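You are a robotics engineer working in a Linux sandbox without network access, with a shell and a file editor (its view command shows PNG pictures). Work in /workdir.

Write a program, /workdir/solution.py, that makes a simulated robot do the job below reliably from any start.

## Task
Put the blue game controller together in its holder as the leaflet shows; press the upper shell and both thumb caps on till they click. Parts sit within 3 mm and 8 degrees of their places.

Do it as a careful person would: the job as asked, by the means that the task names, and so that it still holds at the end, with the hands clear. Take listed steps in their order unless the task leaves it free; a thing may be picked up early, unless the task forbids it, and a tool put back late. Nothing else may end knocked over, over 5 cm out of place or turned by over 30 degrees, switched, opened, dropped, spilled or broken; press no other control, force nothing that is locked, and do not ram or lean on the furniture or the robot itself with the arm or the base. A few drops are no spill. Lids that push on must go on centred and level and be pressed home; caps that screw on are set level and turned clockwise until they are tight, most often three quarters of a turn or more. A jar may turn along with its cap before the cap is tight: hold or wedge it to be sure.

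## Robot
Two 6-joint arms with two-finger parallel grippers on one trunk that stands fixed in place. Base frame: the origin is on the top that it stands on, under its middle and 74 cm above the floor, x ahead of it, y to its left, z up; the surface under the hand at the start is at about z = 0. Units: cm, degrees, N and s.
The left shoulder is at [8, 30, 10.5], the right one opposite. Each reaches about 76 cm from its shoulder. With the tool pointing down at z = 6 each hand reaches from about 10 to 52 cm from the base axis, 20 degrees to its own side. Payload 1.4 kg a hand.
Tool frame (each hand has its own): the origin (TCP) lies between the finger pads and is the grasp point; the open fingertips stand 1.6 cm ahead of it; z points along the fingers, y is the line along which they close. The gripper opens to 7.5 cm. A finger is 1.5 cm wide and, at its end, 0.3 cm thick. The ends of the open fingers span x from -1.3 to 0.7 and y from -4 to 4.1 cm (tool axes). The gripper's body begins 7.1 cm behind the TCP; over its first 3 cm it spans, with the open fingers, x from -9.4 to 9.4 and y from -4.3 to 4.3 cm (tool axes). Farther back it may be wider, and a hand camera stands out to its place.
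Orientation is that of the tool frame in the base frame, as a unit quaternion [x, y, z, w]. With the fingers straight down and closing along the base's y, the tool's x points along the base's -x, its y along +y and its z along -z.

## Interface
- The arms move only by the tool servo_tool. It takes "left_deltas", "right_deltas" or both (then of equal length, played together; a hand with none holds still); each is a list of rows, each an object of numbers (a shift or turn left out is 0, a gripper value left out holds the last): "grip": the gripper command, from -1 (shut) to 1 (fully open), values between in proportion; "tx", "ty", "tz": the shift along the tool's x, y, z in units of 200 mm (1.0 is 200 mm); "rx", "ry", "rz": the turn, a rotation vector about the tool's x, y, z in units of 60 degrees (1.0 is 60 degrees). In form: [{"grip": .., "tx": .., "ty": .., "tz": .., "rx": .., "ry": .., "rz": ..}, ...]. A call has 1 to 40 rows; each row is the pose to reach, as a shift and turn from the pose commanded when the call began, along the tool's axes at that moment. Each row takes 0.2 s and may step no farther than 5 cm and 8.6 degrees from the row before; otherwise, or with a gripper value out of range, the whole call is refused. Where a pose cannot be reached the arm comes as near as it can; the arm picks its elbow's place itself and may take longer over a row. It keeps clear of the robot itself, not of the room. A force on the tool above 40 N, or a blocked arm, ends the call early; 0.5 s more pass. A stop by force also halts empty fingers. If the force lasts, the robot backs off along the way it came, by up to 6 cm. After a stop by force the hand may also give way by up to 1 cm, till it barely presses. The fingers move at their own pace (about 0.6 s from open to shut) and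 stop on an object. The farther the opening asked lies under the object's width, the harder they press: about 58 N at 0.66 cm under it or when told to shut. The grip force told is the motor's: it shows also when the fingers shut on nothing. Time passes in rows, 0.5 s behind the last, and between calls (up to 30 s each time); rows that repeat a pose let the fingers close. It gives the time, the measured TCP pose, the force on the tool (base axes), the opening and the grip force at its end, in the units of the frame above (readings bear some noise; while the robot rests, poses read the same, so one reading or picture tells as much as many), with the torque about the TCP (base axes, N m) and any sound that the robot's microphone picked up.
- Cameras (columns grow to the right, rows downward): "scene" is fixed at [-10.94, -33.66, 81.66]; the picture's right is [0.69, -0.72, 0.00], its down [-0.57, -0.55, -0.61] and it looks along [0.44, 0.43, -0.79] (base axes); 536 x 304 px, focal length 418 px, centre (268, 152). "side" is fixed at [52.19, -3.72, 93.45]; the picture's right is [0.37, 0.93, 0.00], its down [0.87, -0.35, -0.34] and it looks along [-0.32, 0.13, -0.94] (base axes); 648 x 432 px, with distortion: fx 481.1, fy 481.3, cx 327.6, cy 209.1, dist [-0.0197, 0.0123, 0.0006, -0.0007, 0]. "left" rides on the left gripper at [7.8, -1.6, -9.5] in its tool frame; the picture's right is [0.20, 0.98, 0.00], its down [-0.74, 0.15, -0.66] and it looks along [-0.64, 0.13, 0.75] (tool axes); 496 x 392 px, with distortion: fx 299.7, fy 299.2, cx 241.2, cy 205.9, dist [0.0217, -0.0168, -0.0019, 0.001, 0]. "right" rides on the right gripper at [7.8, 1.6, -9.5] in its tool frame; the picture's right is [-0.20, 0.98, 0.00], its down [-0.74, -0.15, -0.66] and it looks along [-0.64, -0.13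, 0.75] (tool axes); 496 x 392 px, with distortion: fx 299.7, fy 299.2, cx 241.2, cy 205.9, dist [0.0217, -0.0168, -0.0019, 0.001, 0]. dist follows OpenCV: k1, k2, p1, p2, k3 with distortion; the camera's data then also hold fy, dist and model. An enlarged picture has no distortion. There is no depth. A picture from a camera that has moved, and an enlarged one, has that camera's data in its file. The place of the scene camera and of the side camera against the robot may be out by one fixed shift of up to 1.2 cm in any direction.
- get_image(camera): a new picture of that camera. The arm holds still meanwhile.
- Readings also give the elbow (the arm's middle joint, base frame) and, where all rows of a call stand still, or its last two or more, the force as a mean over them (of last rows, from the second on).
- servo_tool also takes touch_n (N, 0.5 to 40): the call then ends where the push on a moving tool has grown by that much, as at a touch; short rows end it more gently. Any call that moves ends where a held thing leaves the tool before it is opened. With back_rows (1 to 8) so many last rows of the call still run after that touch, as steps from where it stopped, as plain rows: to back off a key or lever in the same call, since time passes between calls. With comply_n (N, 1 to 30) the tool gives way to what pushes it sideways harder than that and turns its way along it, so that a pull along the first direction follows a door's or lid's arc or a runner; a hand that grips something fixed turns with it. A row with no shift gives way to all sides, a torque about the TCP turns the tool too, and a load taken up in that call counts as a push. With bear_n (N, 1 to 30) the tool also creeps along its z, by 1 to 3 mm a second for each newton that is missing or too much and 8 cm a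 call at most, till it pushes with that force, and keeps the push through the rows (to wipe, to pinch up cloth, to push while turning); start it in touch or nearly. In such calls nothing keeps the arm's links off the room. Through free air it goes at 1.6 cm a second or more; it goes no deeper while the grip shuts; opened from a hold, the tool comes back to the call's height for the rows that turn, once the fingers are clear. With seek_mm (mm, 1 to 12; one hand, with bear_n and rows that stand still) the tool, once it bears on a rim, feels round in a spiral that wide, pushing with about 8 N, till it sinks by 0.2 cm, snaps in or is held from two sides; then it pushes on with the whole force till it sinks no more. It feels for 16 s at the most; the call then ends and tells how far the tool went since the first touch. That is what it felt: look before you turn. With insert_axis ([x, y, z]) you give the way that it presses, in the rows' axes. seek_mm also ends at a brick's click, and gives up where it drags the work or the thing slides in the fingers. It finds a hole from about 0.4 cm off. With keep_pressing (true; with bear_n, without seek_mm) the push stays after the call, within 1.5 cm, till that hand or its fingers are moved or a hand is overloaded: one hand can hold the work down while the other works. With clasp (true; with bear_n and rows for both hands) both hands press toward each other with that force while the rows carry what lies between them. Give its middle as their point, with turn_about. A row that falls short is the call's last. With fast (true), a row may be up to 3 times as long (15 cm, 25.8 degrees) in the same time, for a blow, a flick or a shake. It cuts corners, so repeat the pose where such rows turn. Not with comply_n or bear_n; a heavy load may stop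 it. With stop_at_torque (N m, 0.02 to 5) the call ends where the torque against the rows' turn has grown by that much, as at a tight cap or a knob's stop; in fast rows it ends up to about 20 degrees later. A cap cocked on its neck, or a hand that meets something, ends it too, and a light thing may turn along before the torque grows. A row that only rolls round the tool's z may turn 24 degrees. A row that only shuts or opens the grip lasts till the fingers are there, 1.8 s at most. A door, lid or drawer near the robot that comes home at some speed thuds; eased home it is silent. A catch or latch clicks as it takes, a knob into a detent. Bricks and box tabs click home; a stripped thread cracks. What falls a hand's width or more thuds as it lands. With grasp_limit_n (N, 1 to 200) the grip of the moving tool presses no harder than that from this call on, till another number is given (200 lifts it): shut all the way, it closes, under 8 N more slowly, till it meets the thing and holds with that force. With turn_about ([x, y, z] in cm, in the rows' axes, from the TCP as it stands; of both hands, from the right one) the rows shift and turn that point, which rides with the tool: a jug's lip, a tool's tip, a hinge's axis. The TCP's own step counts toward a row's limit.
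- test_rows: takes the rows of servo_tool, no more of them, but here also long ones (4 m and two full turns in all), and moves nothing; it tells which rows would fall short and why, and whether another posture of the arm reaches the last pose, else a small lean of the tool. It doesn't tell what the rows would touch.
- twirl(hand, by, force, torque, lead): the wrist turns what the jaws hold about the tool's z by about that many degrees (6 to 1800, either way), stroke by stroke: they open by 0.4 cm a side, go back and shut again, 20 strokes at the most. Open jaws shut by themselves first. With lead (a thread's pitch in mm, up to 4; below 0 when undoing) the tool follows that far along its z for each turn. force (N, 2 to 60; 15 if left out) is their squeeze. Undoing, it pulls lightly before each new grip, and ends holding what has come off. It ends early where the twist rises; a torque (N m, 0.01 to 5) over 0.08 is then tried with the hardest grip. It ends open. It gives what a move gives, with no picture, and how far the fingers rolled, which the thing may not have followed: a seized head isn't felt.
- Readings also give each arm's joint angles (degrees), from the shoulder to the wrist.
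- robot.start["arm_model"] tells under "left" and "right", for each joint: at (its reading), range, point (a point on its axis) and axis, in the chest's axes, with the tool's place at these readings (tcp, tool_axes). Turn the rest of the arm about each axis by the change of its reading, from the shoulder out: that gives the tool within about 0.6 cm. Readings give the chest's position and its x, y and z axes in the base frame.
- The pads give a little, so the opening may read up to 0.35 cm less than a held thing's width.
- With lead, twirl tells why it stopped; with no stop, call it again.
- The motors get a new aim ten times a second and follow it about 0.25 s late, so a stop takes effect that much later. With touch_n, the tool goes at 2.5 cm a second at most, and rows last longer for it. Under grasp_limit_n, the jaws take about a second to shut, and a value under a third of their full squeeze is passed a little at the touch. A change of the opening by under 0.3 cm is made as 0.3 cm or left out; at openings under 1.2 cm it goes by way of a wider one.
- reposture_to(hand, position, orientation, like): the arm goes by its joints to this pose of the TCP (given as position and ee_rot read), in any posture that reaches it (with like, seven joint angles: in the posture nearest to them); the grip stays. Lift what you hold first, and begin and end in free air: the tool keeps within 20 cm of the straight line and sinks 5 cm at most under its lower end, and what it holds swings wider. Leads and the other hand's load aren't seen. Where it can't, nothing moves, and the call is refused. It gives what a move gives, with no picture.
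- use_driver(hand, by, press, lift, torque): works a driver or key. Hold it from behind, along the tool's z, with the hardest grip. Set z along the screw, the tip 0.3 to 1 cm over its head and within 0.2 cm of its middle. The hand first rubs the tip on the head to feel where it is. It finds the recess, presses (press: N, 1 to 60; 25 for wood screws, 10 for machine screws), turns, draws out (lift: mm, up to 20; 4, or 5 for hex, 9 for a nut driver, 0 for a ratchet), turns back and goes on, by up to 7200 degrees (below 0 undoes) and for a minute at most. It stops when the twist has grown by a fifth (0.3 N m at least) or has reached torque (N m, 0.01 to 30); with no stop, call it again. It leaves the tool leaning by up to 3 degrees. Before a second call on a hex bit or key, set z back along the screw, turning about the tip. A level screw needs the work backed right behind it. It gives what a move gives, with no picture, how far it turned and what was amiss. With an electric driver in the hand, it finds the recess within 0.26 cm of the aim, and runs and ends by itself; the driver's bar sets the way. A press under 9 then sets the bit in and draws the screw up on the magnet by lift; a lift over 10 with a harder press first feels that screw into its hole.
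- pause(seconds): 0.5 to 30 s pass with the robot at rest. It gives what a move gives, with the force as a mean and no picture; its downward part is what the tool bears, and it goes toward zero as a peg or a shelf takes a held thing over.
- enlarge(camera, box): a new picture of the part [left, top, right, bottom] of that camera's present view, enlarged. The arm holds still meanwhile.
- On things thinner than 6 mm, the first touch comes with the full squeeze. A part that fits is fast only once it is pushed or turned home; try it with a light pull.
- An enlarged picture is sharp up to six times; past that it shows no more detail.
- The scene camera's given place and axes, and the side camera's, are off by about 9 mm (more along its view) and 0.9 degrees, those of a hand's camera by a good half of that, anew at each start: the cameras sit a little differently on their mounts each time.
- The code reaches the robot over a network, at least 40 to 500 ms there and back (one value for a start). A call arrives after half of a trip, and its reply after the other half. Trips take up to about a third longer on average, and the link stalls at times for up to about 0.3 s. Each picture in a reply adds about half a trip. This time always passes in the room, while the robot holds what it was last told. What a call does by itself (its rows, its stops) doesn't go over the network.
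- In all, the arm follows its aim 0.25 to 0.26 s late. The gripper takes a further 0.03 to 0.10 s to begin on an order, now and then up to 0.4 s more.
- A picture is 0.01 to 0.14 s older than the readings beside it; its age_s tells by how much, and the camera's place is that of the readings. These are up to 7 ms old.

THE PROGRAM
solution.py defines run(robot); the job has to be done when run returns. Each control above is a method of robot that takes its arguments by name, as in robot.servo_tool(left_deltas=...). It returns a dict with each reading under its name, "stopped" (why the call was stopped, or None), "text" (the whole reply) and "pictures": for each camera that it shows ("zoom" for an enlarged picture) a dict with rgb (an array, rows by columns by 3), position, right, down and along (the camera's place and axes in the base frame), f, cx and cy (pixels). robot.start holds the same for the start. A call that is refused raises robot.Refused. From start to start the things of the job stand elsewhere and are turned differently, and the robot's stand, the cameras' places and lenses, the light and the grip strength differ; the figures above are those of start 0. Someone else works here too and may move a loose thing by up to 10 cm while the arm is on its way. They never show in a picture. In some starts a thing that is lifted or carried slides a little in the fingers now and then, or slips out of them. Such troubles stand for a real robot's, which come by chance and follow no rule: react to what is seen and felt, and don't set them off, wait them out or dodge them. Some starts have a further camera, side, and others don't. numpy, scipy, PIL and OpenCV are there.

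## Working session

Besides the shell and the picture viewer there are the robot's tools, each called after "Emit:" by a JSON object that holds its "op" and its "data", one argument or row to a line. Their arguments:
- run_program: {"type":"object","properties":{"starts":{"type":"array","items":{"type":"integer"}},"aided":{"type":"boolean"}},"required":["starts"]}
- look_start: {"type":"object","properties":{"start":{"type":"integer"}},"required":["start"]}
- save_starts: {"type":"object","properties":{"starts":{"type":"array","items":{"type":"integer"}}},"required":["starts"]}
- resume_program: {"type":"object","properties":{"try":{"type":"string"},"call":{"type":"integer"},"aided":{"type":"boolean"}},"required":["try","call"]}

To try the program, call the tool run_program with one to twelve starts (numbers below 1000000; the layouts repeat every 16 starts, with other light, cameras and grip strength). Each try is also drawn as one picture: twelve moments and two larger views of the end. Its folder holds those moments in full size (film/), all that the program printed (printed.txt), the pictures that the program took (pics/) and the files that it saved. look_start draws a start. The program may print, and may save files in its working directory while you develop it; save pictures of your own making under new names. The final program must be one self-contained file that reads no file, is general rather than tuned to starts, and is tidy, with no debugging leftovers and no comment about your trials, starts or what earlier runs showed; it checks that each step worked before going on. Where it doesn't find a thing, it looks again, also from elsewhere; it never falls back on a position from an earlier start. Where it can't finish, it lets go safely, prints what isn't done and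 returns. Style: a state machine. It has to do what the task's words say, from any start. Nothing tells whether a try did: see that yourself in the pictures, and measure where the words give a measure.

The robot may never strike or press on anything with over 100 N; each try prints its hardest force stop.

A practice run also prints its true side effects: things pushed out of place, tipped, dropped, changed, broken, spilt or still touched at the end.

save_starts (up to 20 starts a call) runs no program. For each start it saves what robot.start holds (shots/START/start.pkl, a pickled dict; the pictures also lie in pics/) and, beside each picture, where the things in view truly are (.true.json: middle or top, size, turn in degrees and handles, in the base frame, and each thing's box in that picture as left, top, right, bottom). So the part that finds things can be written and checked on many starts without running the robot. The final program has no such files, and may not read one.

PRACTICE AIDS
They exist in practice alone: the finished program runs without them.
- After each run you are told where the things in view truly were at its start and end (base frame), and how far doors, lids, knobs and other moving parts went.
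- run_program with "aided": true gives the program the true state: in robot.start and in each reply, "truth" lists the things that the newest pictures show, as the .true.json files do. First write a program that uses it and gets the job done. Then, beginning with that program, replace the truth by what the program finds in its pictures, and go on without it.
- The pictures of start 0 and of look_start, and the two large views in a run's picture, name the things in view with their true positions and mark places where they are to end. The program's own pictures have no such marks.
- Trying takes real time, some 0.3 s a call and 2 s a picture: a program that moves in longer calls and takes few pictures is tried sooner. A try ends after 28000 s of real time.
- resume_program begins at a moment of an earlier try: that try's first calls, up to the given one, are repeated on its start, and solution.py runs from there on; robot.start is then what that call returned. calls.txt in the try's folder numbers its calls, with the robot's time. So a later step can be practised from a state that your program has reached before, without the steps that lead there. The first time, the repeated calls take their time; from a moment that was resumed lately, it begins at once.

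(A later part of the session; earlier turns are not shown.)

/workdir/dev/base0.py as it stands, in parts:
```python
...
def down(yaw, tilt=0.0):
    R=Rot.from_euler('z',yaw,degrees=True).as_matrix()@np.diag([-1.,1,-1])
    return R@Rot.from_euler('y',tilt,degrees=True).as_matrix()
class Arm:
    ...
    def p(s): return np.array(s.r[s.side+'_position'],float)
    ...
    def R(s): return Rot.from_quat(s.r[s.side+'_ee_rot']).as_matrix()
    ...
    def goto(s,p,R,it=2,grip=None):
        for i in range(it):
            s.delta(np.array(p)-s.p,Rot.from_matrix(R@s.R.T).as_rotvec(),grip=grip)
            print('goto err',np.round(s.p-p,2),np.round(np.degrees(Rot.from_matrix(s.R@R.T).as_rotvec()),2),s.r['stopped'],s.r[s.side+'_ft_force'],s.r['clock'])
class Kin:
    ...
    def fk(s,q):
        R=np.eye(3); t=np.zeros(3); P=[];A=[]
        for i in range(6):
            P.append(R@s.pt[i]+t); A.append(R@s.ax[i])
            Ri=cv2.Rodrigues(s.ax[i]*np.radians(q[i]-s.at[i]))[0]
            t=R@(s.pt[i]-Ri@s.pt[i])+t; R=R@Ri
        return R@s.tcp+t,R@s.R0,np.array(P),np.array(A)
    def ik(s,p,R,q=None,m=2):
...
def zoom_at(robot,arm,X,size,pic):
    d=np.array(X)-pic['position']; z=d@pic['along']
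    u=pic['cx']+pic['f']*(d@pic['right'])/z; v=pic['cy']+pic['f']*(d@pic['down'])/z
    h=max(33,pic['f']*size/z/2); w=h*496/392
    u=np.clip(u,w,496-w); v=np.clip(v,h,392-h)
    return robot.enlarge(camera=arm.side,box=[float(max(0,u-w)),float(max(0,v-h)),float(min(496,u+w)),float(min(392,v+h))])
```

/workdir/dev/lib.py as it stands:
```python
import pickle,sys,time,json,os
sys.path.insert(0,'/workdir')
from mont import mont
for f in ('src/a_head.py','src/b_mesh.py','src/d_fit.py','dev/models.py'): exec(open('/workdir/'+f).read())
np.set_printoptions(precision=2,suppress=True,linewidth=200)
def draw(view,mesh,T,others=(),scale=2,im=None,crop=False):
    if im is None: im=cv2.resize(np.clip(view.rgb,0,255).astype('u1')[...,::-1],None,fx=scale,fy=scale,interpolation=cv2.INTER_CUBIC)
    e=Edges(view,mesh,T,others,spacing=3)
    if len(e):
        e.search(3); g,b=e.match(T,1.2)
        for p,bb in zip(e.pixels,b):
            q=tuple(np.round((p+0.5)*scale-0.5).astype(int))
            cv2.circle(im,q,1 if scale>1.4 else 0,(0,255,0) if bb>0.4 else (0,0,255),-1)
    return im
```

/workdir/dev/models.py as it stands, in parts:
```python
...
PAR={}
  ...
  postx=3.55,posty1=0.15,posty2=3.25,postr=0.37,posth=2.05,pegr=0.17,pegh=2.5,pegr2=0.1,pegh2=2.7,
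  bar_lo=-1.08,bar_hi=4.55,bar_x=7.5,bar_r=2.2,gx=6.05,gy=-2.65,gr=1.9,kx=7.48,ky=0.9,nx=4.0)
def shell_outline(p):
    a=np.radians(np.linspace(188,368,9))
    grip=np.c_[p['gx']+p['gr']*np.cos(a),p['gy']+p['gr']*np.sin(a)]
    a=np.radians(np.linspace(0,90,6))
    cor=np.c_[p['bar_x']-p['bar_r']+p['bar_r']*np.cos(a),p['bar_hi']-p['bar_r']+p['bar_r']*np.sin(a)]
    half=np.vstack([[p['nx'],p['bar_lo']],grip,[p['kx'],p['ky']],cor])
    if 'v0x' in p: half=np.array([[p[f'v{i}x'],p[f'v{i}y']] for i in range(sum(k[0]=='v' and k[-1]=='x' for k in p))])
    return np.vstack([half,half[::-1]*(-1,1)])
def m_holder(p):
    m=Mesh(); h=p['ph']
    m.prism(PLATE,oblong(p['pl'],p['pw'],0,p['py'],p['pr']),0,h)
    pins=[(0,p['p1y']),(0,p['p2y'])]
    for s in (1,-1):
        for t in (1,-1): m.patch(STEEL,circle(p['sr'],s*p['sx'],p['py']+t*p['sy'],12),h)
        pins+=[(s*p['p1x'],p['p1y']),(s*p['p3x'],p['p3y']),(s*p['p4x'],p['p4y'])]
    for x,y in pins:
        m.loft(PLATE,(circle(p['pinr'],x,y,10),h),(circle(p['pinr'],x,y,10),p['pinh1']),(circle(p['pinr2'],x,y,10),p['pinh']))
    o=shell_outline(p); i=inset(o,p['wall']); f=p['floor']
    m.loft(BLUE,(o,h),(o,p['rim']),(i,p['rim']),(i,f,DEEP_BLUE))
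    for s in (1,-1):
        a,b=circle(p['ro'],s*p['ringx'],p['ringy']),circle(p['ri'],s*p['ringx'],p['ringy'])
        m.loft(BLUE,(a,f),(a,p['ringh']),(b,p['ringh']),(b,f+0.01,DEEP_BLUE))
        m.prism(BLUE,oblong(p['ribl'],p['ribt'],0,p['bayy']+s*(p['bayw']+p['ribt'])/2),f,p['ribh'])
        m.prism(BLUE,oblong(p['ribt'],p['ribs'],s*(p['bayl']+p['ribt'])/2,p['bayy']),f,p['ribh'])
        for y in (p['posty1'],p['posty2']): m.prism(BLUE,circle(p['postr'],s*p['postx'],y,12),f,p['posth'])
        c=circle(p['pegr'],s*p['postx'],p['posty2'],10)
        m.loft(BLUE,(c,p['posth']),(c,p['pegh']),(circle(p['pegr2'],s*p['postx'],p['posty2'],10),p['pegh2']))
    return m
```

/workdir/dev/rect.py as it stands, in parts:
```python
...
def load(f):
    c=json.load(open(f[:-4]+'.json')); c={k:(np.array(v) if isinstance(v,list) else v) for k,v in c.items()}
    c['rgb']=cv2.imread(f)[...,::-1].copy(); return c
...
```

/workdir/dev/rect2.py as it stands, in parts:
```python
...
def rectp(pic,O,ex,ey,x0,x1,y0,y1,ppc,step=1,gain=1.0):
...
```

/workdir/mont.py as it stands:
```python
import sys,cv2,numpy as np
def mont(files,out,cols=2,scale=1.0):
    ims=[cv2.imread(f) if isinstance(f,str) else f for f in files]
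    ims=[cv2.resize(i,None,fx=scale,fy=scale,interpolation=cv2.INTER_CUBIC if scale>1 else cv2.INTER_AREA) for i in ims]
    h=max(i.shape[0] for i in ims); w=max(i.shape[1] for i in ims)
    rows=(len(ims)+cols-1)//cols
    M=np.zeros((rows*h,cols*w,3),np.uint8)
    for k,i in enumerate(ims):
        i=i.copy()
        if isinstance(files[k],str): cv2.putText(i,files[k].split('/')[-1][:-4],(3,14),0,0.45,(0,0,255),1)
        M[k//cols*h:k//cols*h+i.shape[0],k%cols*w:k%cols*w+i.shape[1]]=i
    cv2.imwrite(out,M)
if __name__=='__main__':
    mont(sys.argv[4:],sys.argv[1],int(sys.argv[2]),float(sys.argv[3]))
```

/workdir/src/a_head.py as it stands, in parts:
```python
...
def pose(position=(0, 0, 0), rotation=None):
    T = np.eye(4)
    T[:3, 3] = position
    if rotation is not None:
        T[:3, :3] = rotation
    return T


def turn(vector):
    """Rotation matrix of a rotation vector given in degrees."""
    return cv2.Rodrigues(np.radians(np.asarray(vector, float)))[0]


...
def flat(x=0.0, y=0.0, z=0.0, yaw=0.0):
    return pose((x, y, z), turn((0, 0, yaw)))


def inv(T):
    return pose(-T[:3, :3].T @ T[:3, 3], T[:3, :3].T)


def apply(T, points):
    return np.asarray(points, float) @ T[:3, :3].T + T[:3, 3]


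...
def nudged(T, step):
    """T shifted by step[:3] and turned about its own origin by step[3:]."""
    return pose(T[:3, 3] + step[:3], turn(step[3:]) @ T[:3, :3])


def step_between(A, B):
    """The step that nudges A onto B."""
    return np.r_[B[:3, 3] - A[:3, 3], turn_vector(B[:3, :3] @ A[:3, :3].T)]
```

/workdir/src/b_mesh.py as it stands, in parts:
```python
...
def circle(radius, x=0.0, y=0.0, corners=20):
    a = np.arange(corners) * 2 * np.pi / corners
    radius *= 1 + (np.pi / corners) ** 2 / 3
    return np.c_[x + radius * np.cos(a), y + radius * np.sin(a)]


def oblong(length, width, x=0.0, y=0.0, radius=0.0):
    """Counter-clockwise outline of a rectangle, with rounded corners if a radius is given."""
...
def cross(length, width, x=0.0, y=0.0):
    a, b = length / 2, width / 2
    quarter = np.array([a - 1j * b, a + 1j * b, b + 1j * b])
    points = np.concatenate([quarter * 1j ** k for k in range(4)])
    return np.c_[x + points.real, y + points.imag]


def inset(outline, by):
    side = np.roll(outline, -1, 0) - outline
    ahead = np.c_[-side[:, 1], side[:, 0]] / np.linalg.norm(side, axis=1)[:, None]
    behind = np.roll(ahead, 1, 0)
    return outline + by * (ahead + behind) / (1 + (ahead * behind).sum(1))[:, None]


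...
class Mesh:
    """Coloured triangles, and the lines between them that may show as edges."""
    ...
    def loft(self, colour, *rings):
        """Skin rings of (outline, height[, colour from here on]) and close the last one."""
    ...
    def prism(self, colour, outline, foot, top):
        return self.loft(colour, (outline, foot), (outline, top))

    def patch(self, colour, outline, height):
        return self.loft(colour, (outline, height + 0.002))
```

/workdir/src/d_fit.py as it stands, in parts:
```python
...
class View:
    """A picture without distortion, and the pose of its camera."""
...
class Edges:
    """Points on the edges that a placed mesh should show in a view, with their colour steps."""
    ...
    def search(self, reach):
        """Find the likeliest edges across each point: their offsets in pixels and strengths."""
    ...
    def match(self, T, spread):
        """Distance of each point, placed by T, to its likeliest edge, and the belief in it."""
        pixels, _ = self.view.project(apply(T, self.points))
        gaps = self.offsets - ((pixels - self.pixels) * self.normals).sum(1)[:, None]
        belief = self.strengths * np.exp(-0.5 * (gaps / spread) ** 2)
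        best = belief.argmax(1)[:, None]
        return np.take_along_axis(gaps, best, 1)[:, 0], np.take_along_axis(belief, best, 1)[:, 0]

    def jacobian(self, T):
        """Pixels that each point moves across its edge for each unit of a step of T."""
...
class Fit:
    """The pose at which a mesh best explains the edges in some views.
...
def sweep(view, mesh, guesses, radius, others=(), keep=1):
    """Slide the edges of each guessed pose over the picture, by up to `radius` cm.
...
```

View /tmp/m.png

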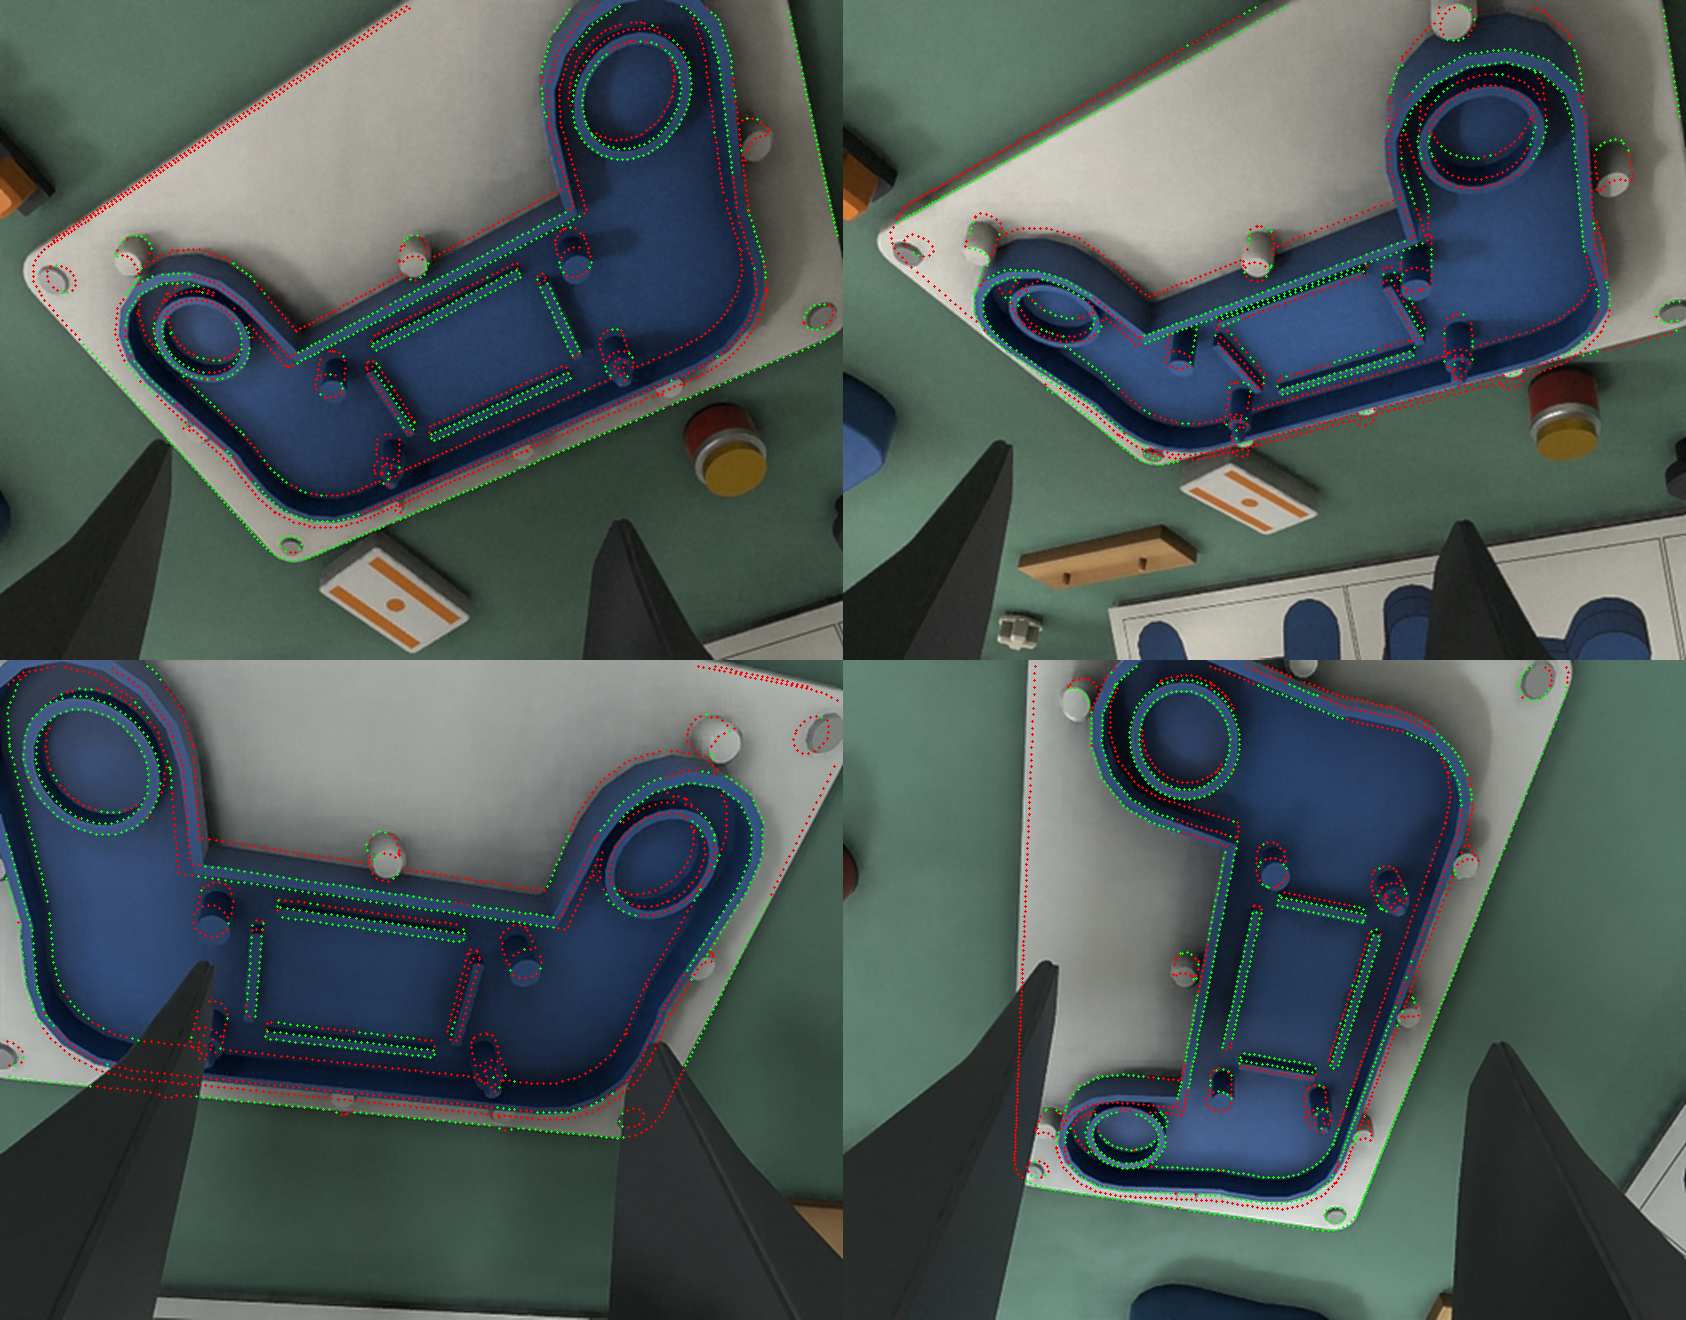

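```bash
cd /workdir; cat >> dev/lib.py <<'E'
def calib(build,par,free,obs,sched=(6,5,4,3,2,1.5,1.2,1,1),psig=0.15,slack=(2,2,2,5,5,5),verbose=True,sig={}):
    """obs: list of dict(views,pose,others[,slack,extra]) ; refines par (dict) and poses in place"""
    p0=dict(par)
    for spread in sched:
        m=build(par); D=[]
        for k in free:
            q=dict(par); q[k]+=1e-3; D.append((build(q).points-m.points)/1e-3)
        D=np.array(D).reshape(len(free),-1,3)
        n=len(free); N=n+6*len(obs); H=np.zeros((N,N)); g=np.zeros(N); sc=[]
        for j,o in enumerate(obs):
            T=o['pose']; sl=np.r_[0:n,n+6*j:n+6*j+6]
            for v in o['views']:
                e=Edges(v,m,T,o.get('others',()),spacing=3)
                if len(e)<5: continue
                e.search(spread*1.5+1); gap,b=e.match(T,spread); J=e.jacobian(T)
                a,c=m.lines[e.line].T
                dP=D[:,a]*(1-e.share)[None,:,None]+D[:,c]*e.share[None,:,None]
                Jp=np.einsum('kni,ni->nk',dP@T[:3,:3].T,J[:,:3])
                JJ=np.c_[Jp,J]; W=JJ.T*b
                H[np.ix_(sl,sl)]+=W@JJ; g[sl]+=W@gap; sc.append(e.match(T,1.2)[1].mean())
            P=np.diag(1/np.array(o.get('slack',slack),float)**2); s6=sl[n:]
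            H[np.ix_(s6,s6)]+=P
            if 'prior' in o: g[s6]+=P@step_between(T,o['prior'])
        for i,k in enumerate(free):
            s=sig.get(k,psig); H[i,i]+=1/s**2*4; g[i]+=(p0[k]-par[k])/s**2*4
        d=np.linalg.solve(H,g)
        for i,k in enumerate(free): par[k]+=d[i]
        for j,o in enumerate(obs): o['pose']=nudged(o['pose'],d[n+6*j:n+6*j+6])
        if verbose: print('spread',spread,'score %.3f'%np.mean(sc),end='; ')
    sd=np.sqrt(np.diag(np.linalg.inv(H)))[:n]
    print(); print(', '.join(f'{k}={par[k]:.3f}'+('?' if s>0.02 else '') for k,s in zip(free,sd)))
def savepar(name):
    f='/workdir/dev/par.json'; d=json.load(open(f)) if os.path.exists(f) else {}
    d[name]=PAR[name]; json.dump(d,open(f,'w'))
if os.path.exists('/workdir/dev/par.json'):
    for k,v in json.load(open('/workdir/dev/par.json')).items(): PAR[k]={**PAR.get(k,{}),**v}
def topic(v): return dict(rgb=np.clip(v.rgb,0,255).astype('u1'),position=v.pose[:3,3],right=v.pose[:3,0],down=v.pose[:3,1],along=v.pose[:3,2],f=v.f,cx=v.centre[0],cy=v.centre[1])
def rectv(v,T,z,x0,x1,y0,y1,ppc,gain=1.3):
    sys.path.insert(0,'/workdir/dev'); from rect2 import rectp
    return rectp(topic(v),apply(T,[0,0,z]),T[:3,0],-T[:3,1],x0,x1,-y1,-y0,ppc,1,gain)
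E
cat > dev/t2.py <<'E'
exec(open('/workdir/dev/lib.py').read())
P=PAR['holder']; logs={}
obs=[]
for f,i,T in pickle.load(open('dev/holder_poses.pkl','rb')):
    if f not in logs: logs[f]=pickle.load(open(f,'rb'))
    l=logs[f][i]; obs.append(dict(views=[View(l['zoom'])],pose=T,f=f,i=i))
free=[k for k in P if k not in('ph','py','gx')]
calib(m_holder,P,free,obs,sched=(5,5,4,4,3,3,2,2,1.5,1.2,1,1))
savepar('holder')
pickle.dump([(o['f'],o['i'],o['pose']) for o in obs],open('dev/holder_poses.pkl','wb'))
m=m_holder(P)
ims=[draw(obs[k]['views'][0],m,obs[k]['pose'],scale=1.7) for k in (1,5)]
mont(ims,'/tmp/m.png',2,1)
a=cv2.imread('/tmp/m.png'); b=rectv(obs[5]['views'][0],obs[5]['pose'],P['rim'],-8.43,8.43,-5,5,100)
cv2.imwrite('/tmp/m.png',np.vstack([a[:,:1686],b[:,:1686]]))
E
python3 dev/t2.py
```

```text
spread 5 score 0.418; spread 5 score 0.607; spread 4 score 0.648; spread 4 score 0.659; spread 3 score 0.548; spread 3 score 0.620; spread 2 score 0.673; spread 2 score 0.685; spread 1.5 score 0.689; spread 1.2 score 0.691; spread 1 score 0.693; spread 1 score 0.692; 
pl=19.021, pw=12.389, pr=0.787, sx=8.745, sy=5.415, sr=0.399, pinr=0.369, pinr2=0.113?, pinh=1.570?, pinh1=1.439, p1x=4.505, p1y=5.128, p2y=-1.489, p3x=8.159, p3y=-0.056, p4x=6.268, p4y=-4.968, wall=0.227, rim=1.782, floor=0.887, ringx=5.967, ringy=-2.371, ro=1.247, ri=1.040, ringh=1.487, bayy=1.820, bayl=5.019, bayw=3.141, ribt=0.220, ribh=1.216, ribl=4.399, ribs=2.311, postx=3.522, posty1=0.347, posty2=3.455, postr=0.353, posth=2.072, pegr=0.169, pegh=2.626, pegr2=0.160, pegh2=2.634, bar_lo=-0.957, bar_hi=4.650, bar_x=7.542, bar_r=2.253, gy=-2.511, gr=1.969, kx=7.514, ky=0.793?, nx=3.802
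```

View /tmp/m.png

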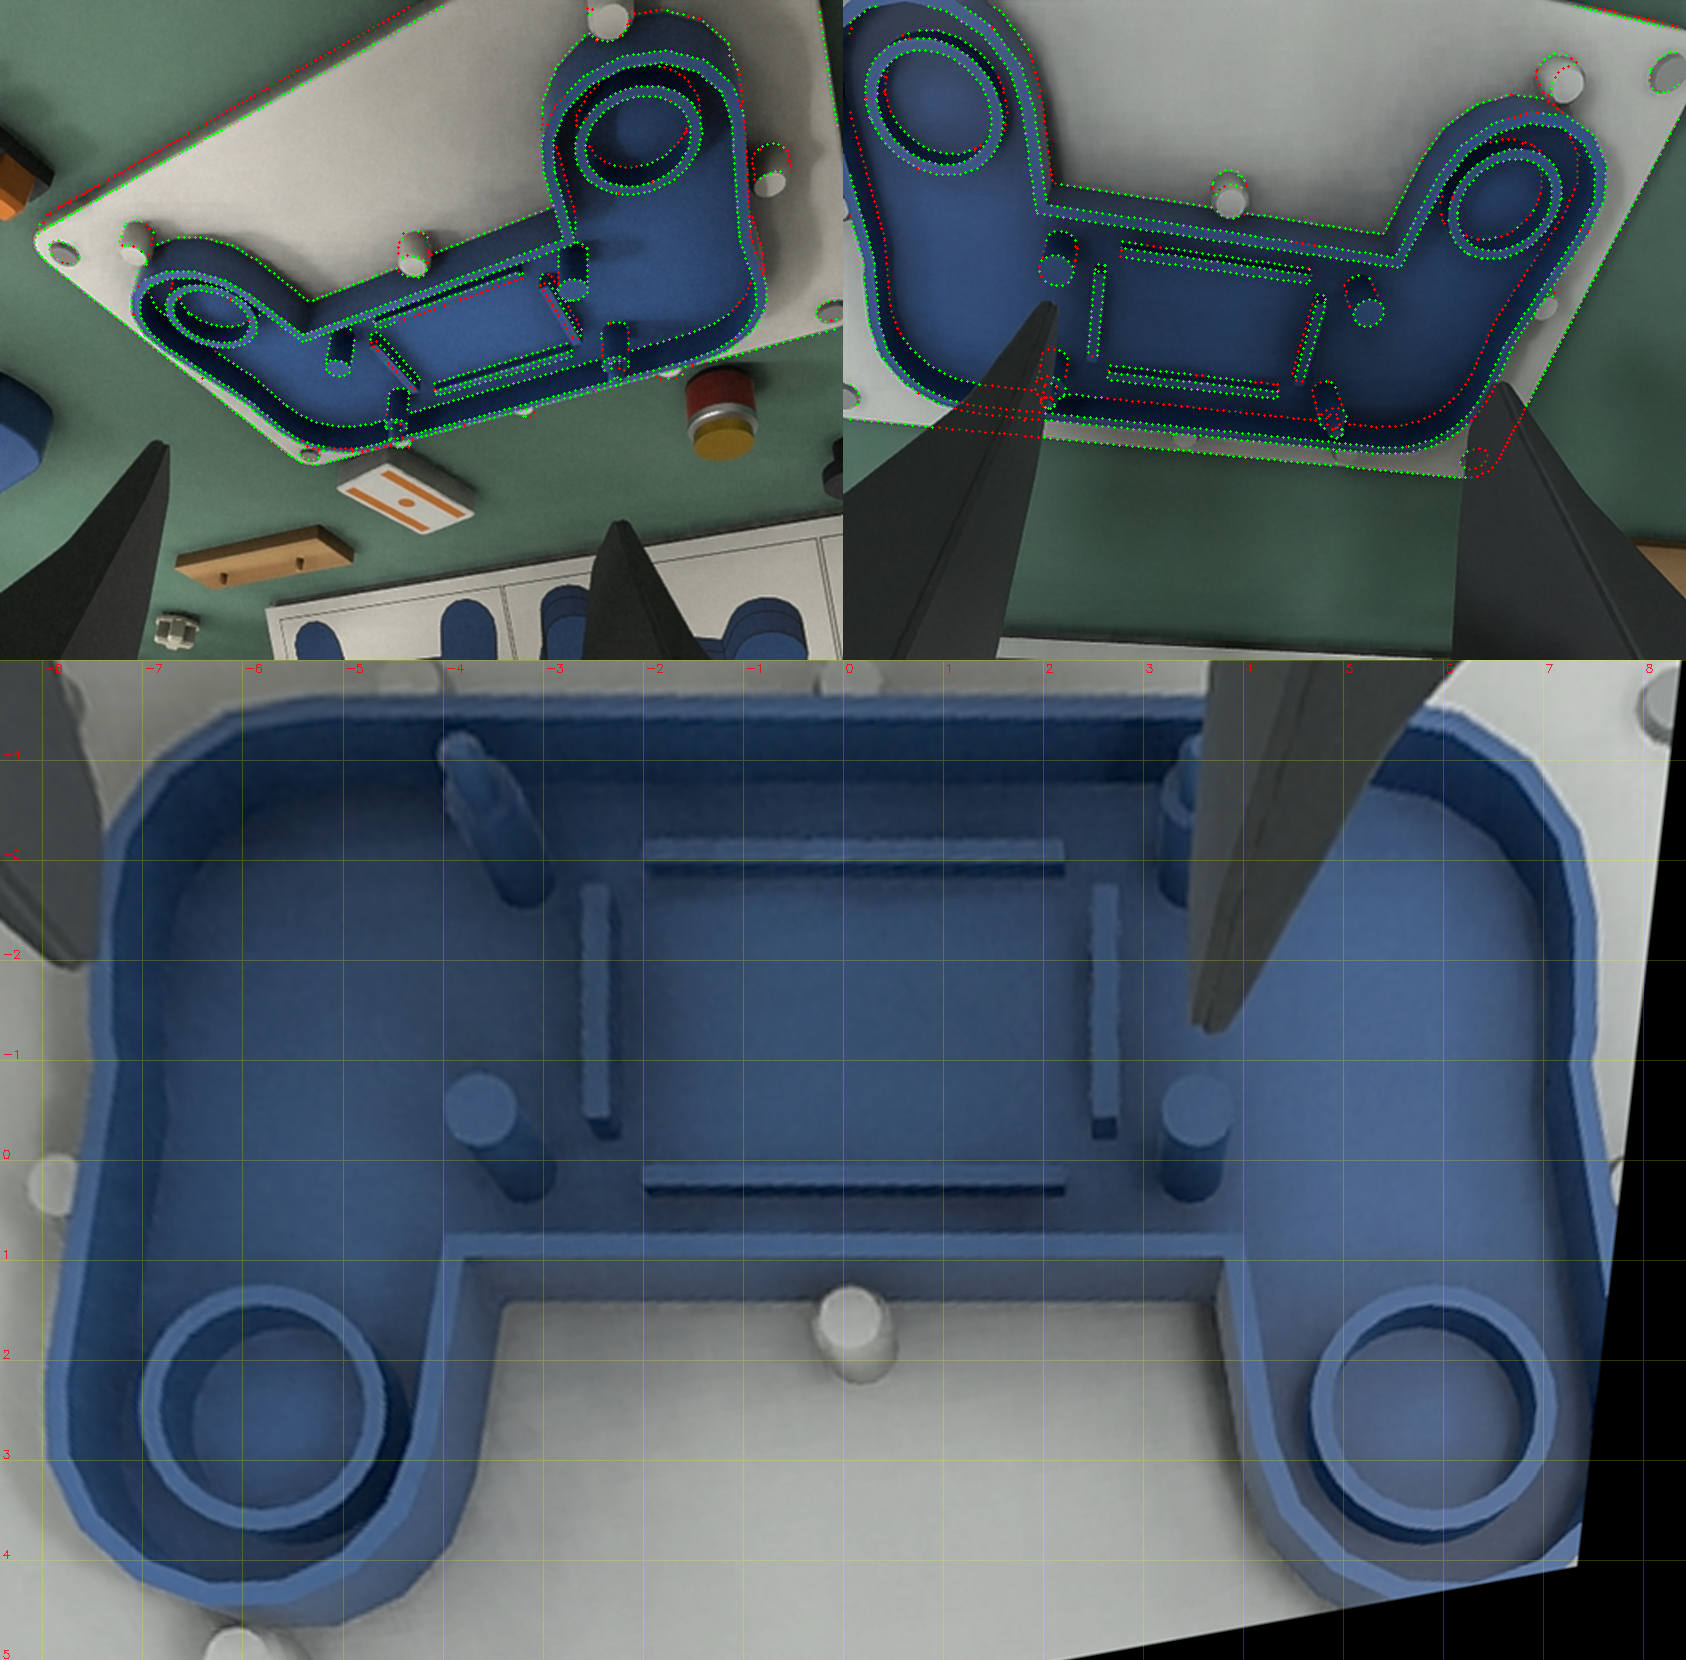

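```bash
cd /workdir; python3 - <<'E'
import re
s=open('dev/models.py').read()
s=s.replace("m.loft(BLUE,(o,h),(o,p['rim'])","m.loft(BLUE,(inset(o,p['draft']),h),(o,p['rim'])")
s=s.replace("bar_lo=-1.08,","draft=0.0,bar_lo=-1.08,")
s=s.replace("""m.loft(PLATE,(circle(p['pinr'],x,y,10),h),(circle(p['pinr'],x,y,10),p['pinh1']),(circle(p['pinr2'],x,y,10),p['pinh']))""","""m.loft(PLATE,(circle(p['pinr'],x,y,10),h),(circle(p['pinr2'],x,y,10),p['pinh']))""")
s+='''
BOARD=(30,85,45); GREY=(165,165,165); BLACK=(42,42,44); ORANGE=(225,120,40); WHITE=(205,205,200); BRASS=(150,110,25)
PAR['board']=dict(L=12.4,W=4.4,r=0.6,t=0.16,hx=3.5,hy=1.6,hr=0.23,sqy=-0.65,sqo=2.4,sqr=0.3,sqi=1.4,sqh=0.65,sqf=0.22,ly=1.4,lol=5.6,low=1.45,lor=0.2,lil=5.15,liw=1.0,lh=0.6,lf=0.22,
  jx=5.0,jy=0.3,jb=1.35,jh=1.0,dr=0.42,dh=1.1,sr=0.2,sh=2.0,sh2=2.1,sr2=0.13,potw=0.9,pott=0.3,poth=0.9)
def m_board(p):
    m=Mesh(); t=p['t']
    m.prism(BOARD,oblong(p['L'],p['W'],radius=p['r']),0,t)
    o=oblong(p['sqo'],p['sqo'],0,p['sqy'],p['sqr']); i=oblong(p['sqi'],p['sqi'],0,p['sqy'],0.01)
    m.loft(GREY,(o,t),(o,p['sqh']),(i,p['sqh']),(i,p['sqf'],(130,130,130)))
    o=oblong(p['lol'],p['low'],0,p['ly'],p['lor']); i=oblong(p['lil'],p['liw'],0,p['ly'],0.01)
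    m.loft(GREY,(o,t),(o,p['lh']),(i,p['lh']),(i,p['lf'],(120,120,120)))
    for s in (1,-1):
        x,y=s*p['jx'],p['jy']; b=oblong(p['jb'],p['jb'],x,y)
        m.loft((80,100,85),(b,t),(b,p['jh'],GREY))
        m.prism((35,125,90),oblong(p['potw'],p['pott'],x,y-(p['jb']+p['pott'])/2),t,p['poth'])
        m.prism(BLACK,circle(p['dr'],x,y,12),p['jh'],p['dh'])
        c=circle(p['sr'],x,y,10); m.loft(WHITE,(c,p['dh']),(c,p['sh']),(circle(p['sr2'],x,y,10),p['sh2']))
    return m
for n,w in (('red',0.8),('yellow',0.55)): PAR[n]=dict(r=1.0,h0=0.15,h1=1.45,h2=1.75,h3=1.9,r3=0.85,w=w,top=2.3)
def m_motor(p,col):
    c=circle(p['r'],corners=28); w=circle(p['w'],corners=28)
    m=Mesh().loft(col,(c,0),(c,p['h1'],(95,125,115)),(c,p['h2'],(170,170,175)),(circle(p['r3'],corners=28),p['h3']))
    return m.prism(BRASS,w,p['h3'],p['top'])
m_red=lambda p:m_motor(p,(150,45,35))
m_yellow=lambda p:m_motor(p,(160,130,20))
PAR['battery']=dict(L=4.8,W=3.0,r=0.25,h1=1.0,h=1.1,ch=0.1,sl=4.2,sw=0.5,sy=0.95,dot=0.3)
def m_battery(p):
    o=oblong(p['L'],p['W'],radius=p['r'])
    m=Mesh().loft(WHITE,(o,0),(o,p['h1']),(inset(o,p['ch']),p['h']))
    for s in (1,-1): m.patch(ORANGE,oblong(p['sl'],p['sw'],0,s*p['sy']),p['h'])
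    return m.patch(ORANGE,circle(p['dot'],corners=12),p['h'])
PAR['keys']=dict(L=5.0,W=0.9,h=0.5,pitch=1.15,k=0.9,kw=0.9,kr=0.1,h1=1.5,top=1.7,ch=0.15)
def m_keys(p):
    m=Mesh().prism(BLACK,oblong(p['L'],p['W']),0,p['h'])
    for k in (-1.5,-0.5,0.5,1.5):
        x=k*p['pitch']; o=oblong(p['k'],p['kw'],x)
        m.loft(ORANGE,(o,p['h']),(o,p['h1']),(inset(o,p['ch']),p['top']))
    return m
PAR['cross']=dict(plug=1.3,f0=0.4,f1=0.55,fr=1.25,L=2.1,W=0.7,top=1.7)
def m_cross(p):
    m=Mesh().prism((190,185,165),oblong(p['plug'],p['plug']),0,p['f0']).prism((175,170,150),circle(p['fr'],corners=24),p['f0'],p['f1'])
    return m.prism((215,210,185),cross(p['L'],p['W']),p['f1'],p['top'])
PAR['cap']=dict(stem=0.55,h0=1.0,r0=0.6,h1=1.2,r=1.0,h2=1.6,top=1.7,rt=0.9)
def m_cap(p):
    c=lambda r:circle(r,corners=24)
    return Mesh().loft(BLACK,(c(p['stem']),0),(c(p['stem']),p['h0']),(c(p['r']),p['h1']),(c(p['r']),p['h2']),(c(p['rt']),p['top']))
PAR['upper']=dict(h1=1.75,top=1.9,ch=0.1,grow=0.0,jx=5.0,jy=2.1,jr=0.68,cy=1.15,cl=2.3,cw=0.95,ly=3.2,ll=4.6,lw=1.05)
def m_upper(p):
    o=inset(shell_outline(PAR['holder']),-p['grow']); t=p['top']; DARK=(25,35,35)
    m=Mesh().loft((65,110,185),(o,0),(o,p['h1']),(inset(o,p['ch']),t))
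    for s in (1,-1): m.patch(DARK,circle(p['jr'],s*p['jx'],p['jy']),t)
    return m.patch(DARK,cross(p['cl'],p['cw'],0,p['cy']),t).patch(DARK,oblong(p['ll'],p['lw'],0,p['ly']),t)
'''
open('dev/models.py','w').write(s)
E
cat > dev/t2.py <<'E'
exec(open('/workdir/dev/lib.py').read())
P=PAR['holder']; logs={}
P.update(pinr2=0.3,pinh=1.5,pegr2=0.12,pegh=2.5,pegh2=2.7)
a=np.radians(np.arange(9)*22.5+187); grip=np.c_[6.04+1.95*np.cos(a),-2.52+1.95*np.sin(a)]
half=np.vstack([[3.8,-0.96],grip,[7.48,1.0],[7.53,2.35],[7.35,3.25],[6.9,4.0],[6.15,4.48],[5.3,4.64]])
for i,(x,y) in enumerate(half): P[f'v{i}x']=x; P[f'v{i}y']=y
obs=[]
for f,i,T in pickle.load(open('dev/holder_poses.pkl','rb')):
    if f not in logs: logs[f]=pickle.load(open(f,'rb'))
    l=logs[f][i]; obs.append(dict(views=[View(l['zoom'])],pose=T,f=f,i=i))
P['v11x']=7.5; P['v15y']=4.62
free=[k for k in P if k not in('ph','v15y','v11x','pinh1','bar_lo','bar_hi','bar_x','bar_r','gx','gy','gr','kx','ky','nx')]
calib(m_holder,P,free,obs,sched=(3,3,2,2,1.5,1.2,1,1,1))
savepar('holder')
pickle.dump([(o['f'],o['i'],o['pose']) for o in obs],open('dev/holder_poses.pkl','wb'))
E
python3 dev/t2.py
cat > dev/t3.py <<'E'
exec(open('/workdir/dev/lib.py').read())
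log=pickle.load(open('runs/004_start0/log.pkl','rb'))
TR={t['name']:t for t in json.load(open('shots/0/pics/000_side.true.json'))['things']}
N={'board':'controller board','red':'red rumble motor','yellow':'yellow rumble motor','battery':'battery pack','keys':'orange key row','cross':'cross key','cap':'thumb cap','upper':'upper controller shell'}
ims=[]; OBS={}
for n,full in N.items():
    build=globals()['m_'+n]; P=PAR[n]; m=build(P); t=TR[full]
    if n=='cap': t=dict(centre=[39.9,20.4],yaw=0)
    obs=[]
    for i,l in enumerate(log):
        if l['name']!=full: continue
        if n=='cap' : t=dict(centre=[30.4,24.6] if np.hypot(*(np.array(l['read']['left_position'][:2])-(30.4,24.6)))<5 else [39.9,20.4],yaw=0)
        v=View(l['zoom']); T0=flat(*t['centre'][:2],0,t['yaw'])
        if l['side']=='left': T0[:3,:3]=turn((1.8,0.7,0))@T0[:3,:3]
        s,T=sweep(v,m,[T0@flat(yaw=a) for a in ((-3,0,3,177,180,183) if n=='board' else (-3,0,3))],1.6)[0]
        sl=[1,1,1,2,2,2 if n not in('red','yellow','cap') else 0.01]
        F=Fit([v],m,T,sl,reach=10)
        print(n,i,round(s,2),round(F.score,2),step_between(T0,F.pose))
        obs.append(dict(views=[v],pose=F.pose,prior=T,slack=sl))
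    OBS[n]=obs
    for o in obs[:2]: ims.append(draw(o['views'][0],m,o['pose'],scale=1))
pickle.dump(OBS,open('dev/obs.pkl','wb'))
mont(ims,'/tmp/m.png',4,0.9)
E
python3 dev/t3.py
```

```text
spread 3 score 0.671; spread 3 score 0.691; spread 2 score 0.686; spread 2 score 0.695; spread 1.5 score 0.697; spread 1.2 score 0.702; spread 1 score 0.703; spread 1 score 0.702; spread 1 score 0.702; 
pl=18.921, pw=12.335, pr=0.770, py=0.012, sx=8.700, sy=5.392, sr=0.396, pinr=0.403, pinr2=0.318, pinh=1.420, p1x=4.492, p1y=5.071, p2y=-1.417, p3x=8.050, p3y=-0.063, p4x=6.243, p4y=-4.886, wall=0.231, rim=1.813, floor=0.924, ringx=5.923, ringy=-2.364, ro=1.239, ri=1.033, ringh=1.515, bayy=1.804, bayl=4.985, bayw=3.127, ribt=0.217, ribh=1.246, ribl=4.365, ribs=2.295, postx=3.496, posty1=0.334, posty2=3.427, postr=0.349, posth=2.106, pegr=0.188, pegh=2.724, pegr2=0.184, pegh2=2.621, draft=0.045, v0x=3.771, v0y=-0.968, v1x=4.068, v1y=-2.811, v2x=4.330, v2y=-3.532, v3x=4.854, v3y=-4.099, v4x=5.561, v4y=-4.417, v5x=6.328, v5y=-4.438, v6x=7.049, v6y=-4.164, v7x=7.594, v7y=-3.650, v8x=7.907, v8y=-2.968, v9x=7.939, v9y=-2.230?, v10x=7.458, v10y=0.828?, v11y=2.365?, v12x=7.317, v12y=3.268, v13x=6.847, v13y=3.973, v14x=6.138, v14y=4.446, v15x=5.296?
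board 4 0.47 0.4 [ 0.18 -0.28  0.06  8.06  1.45  0.11]
board 5 0.41 0.38 [ 0.26 -0.24 -0.3   1.4   2.35  0.94]
board 6 0.41 0.44 [-0.43  0.47 -0.45  1.71  2.94  0.61]
board 7 0.4 0.41 [-0.32 -0.7  -0.1  -2.51  2.21  0.08]
red 11 0.65 0.42 [ 0.41  0.01  0.35 -2.02 -3.93 -3.  ]
red 12 0.59 0.4 [ 0.5   0.79  0.16  3.78 -1.84  0.  ]
red 13 0.6 0.42 [-0.38 -0.02  0.32 -4.82  0.17 -3.  ]
yellow 21 0.61 0.43 [ 0.96  0.32  0.05 -1.79 -1.4  -3.  ]
yellow 22 0.58 0.36 [ 0.9   0.23  0.12 -4.15 -2.54  0.  ]
yellow 23 0.5 0.41 [ 1.41  0.89 -0.06  0.19 -1.51  3.  ]
yellow 24 0.47 0.37 [ 0.37  0.78 -0.23 -1.71  0.45  3.  ]
battery 14 0.74 0.54 [ 0.54  0.22  0.24 -1.61  0.72 -0.07]
battery 15 0.61 0.51 [0.84 0.95 0.1  1.35 1.62 0.29]
battery 16 0.68 0.58 [-0.23  0.3   0.27 -4.05 -1.34  0.3 ]
keys 17 0.52 0.37 [ 0.72  0.33  0.39  0.05 -0.24 -0.04]
keys 18 0.6 0.38 [ 0.82  0.12  0.01 -1.28 -1.01  1.05]
keys 19 0.5 0.36 [1.3  0.95 0.18 3.91 0.12 0.24]
keys 20 0.52 0.38 [0.25 0.9  0.32 1.11 0.25 0.18]
cross 29 0.42 0.47 [ 0.62 -0.15 -0.76  1.3  -3.79  0.65]
cap 8 0.53 0.69 [ 0.44 -0.02 -0.24 -0.36  2.33  3.  ]
cap 9 0.39 0.74 [ 0.37  0.86 -0.42 -1.17  2.42  3.  ]
cap 10 0.61 0.69 [-0.4  -0.25 -0.28  0.42  1.6   3.  ]
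upper 25 0.64 0.5 [ 0.25  0.38 -0.53  1.79  0.24  1.38]
upper 26 0.58 0.52 [ 0.61  0.66 -0.27  1.09  0.4   1.35]
upper 27 0.59 0.48 [ 0.03  0.96 -0.54  1.5   0.67  1.45]
upper 28 0.72 0.49 [-0.09 -0.09 -0.41  2.43 -0.54  1.82]
```

View /tmp/m.png

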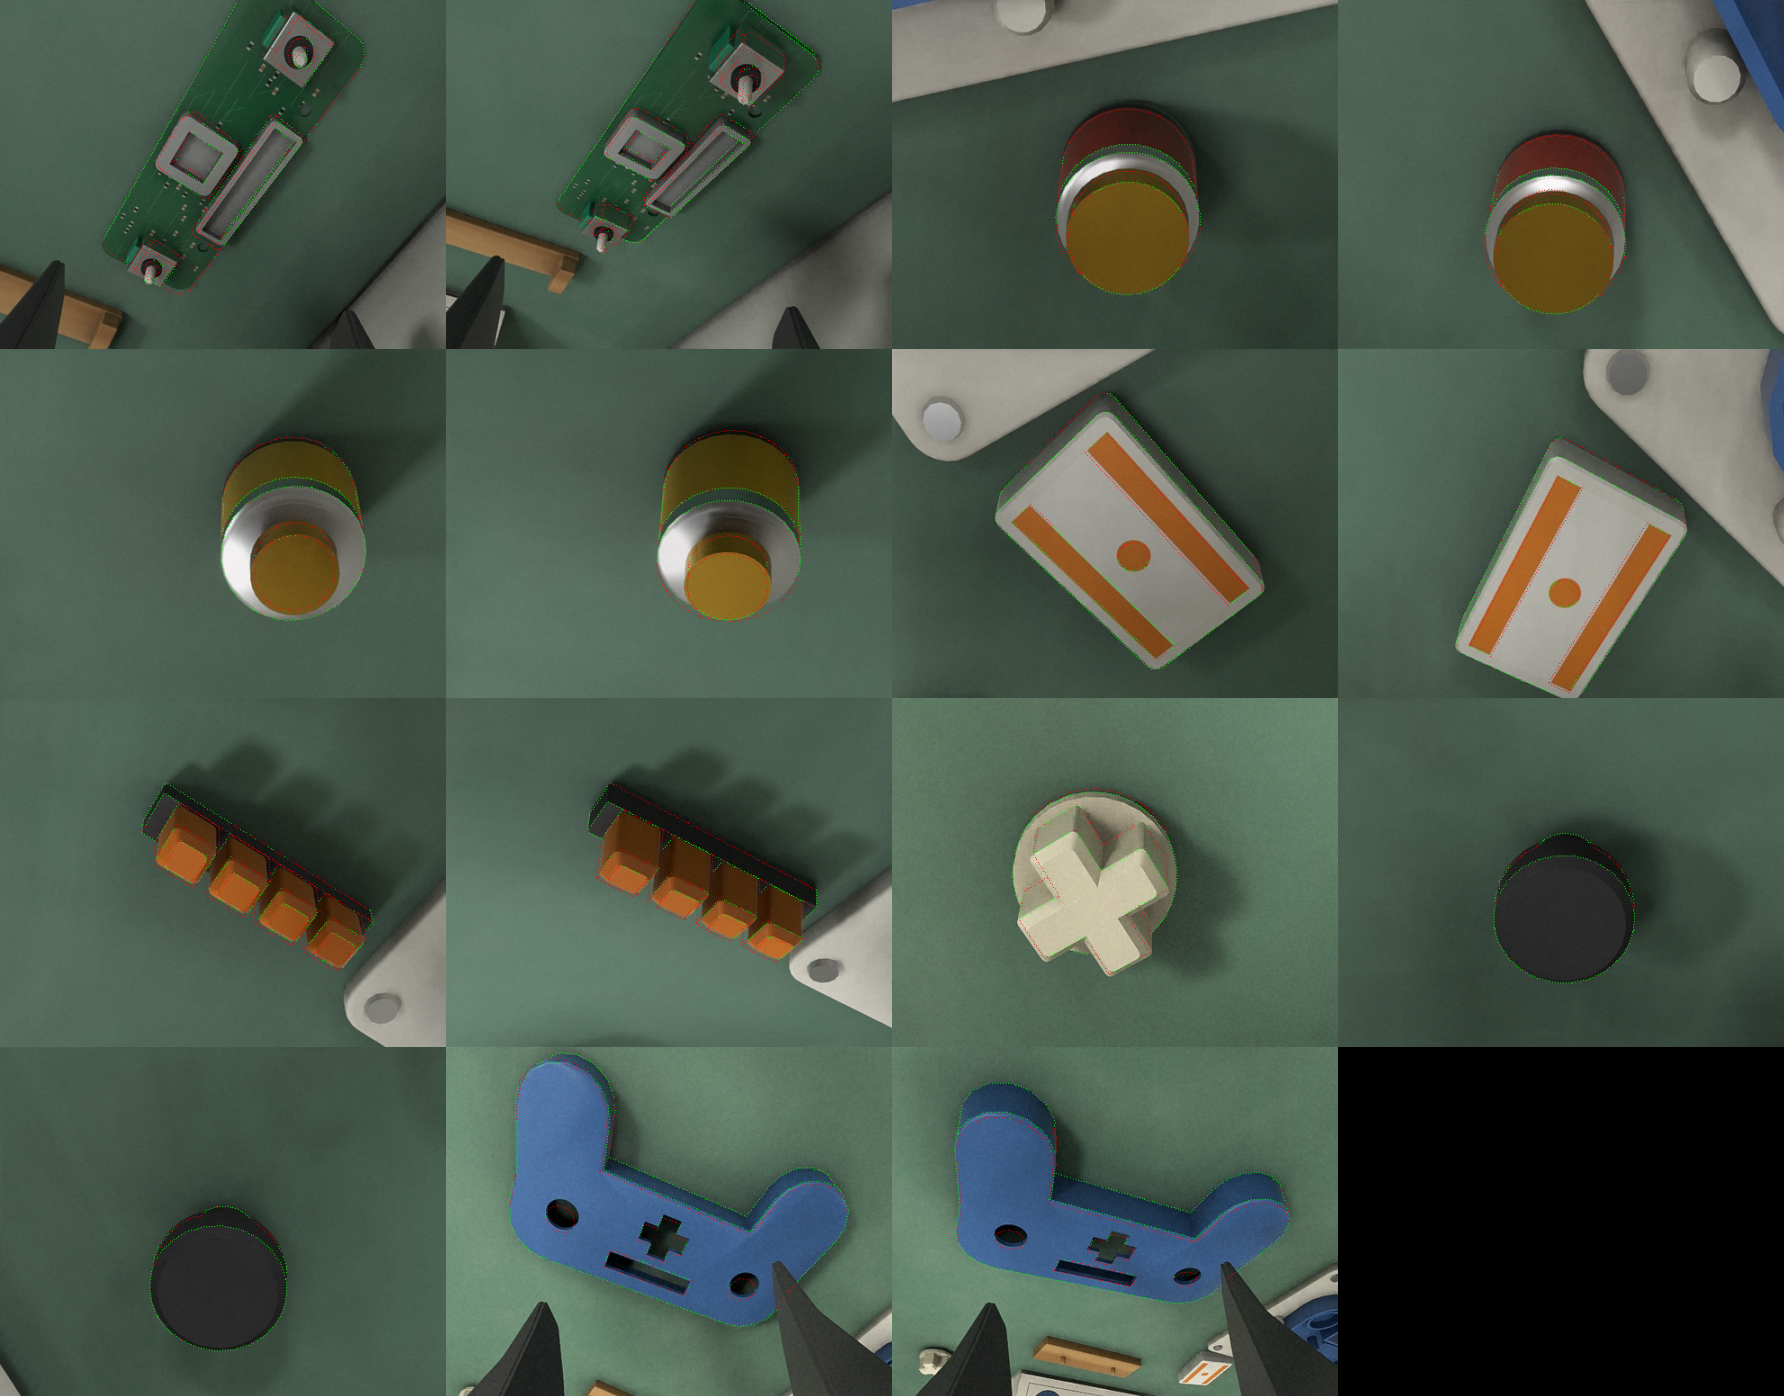

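```bash
cd /workdir; sed -i "s/^            print('goto err'.*/            if s.r['stopped']: print(s.r['stopped'])/" dev/base0.py; cat dev/base0.py > solution.py; cat >> solution.py <<'E'
def run(robot):
    T={}
    for t in robot.start['truth']: T.setdefault(t['name'],[]).append(t)
    log=[]
    L=Arm(robot,'left'); L.k=Kin(robot,'left')
    wall=T['small board rest'][0]['centre'][1]+14
    def shoot(a,name,t,size,yaw,tilt,h):
        X=t['centre']; R=down(yaw,tilt)
        cam=np.array([7.8,-1.6,-9.5]); ray=np.array([-0.45,0.09,0.89])
        p=np.array(X)-R@(cam+ray*h)
        q,e=a.k.ik(p,R); P=a.k.fk(q)[2]
        if e>0.3 or p[2]<5.5 or P[2:,1].max()>wall-7 or (p+R@cam)[1]>wall-4 or (p+R@cam)[2]<5 or np.hypot(*((p+R@cam)[:2]-(6,30)))<11: return
        mid=a.p.copy(); mid[2]=max(mid[2],9)
        if mid[2]>a.p[2]+1: a.goto(mid,a.R,1)
        top=p.copy(); top[2]=max(p[2],9); a.goto(top,R,1)
        a.goto(p,R,1)
        pic=robot.get_image(camera=a.side)['pictures'][a.side]
        z=zoom_at(robot,a,X,size,pic)['pictures']['zoom']
        log.append(dict(name=name,truth=t,side=a.side,yaw=yaw,tilt=tilt,pic=pic,zoom=z,read={k:v for k,v in a.r.items() if k not in('pictures','text')}))
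        print(name[:8],round(yaw),tilt,len(log)-1,end='; ')
    for name,size,h in [('controller board',11,21),('thumb cap',5,18),('cross key',5,18),('red rumble motor',5,18),('battery pack',7,18),('orange key row',7,18),('yellow rumble motor',5,18),('upper controller shell',15,22)]:
      for t in T.get(name,[]):
        X=t['centre']
        az=np.degrees(np.arctan2(X[1]-30,X[0]-6)); r=np.hypot(X[1]-30,X[0]-6)
        if r<20 or r>45 or X[1]>wall-15 or X[0]>42: continue
        for yaw,tilt in [(az,0),(az,-20),(az,-38),(az+40,-30),(az-40,-30),(az-80,0),(az+80,0),(az,18)]:
            shoot(L,name,t,size,yaw,tilt,h+(3 if tilt>0 else 0)+(4 if tilt<-25 else 0))
    pickle.dump(log,open('log.pkl','wb'))
E
```

```text
(no output)
```

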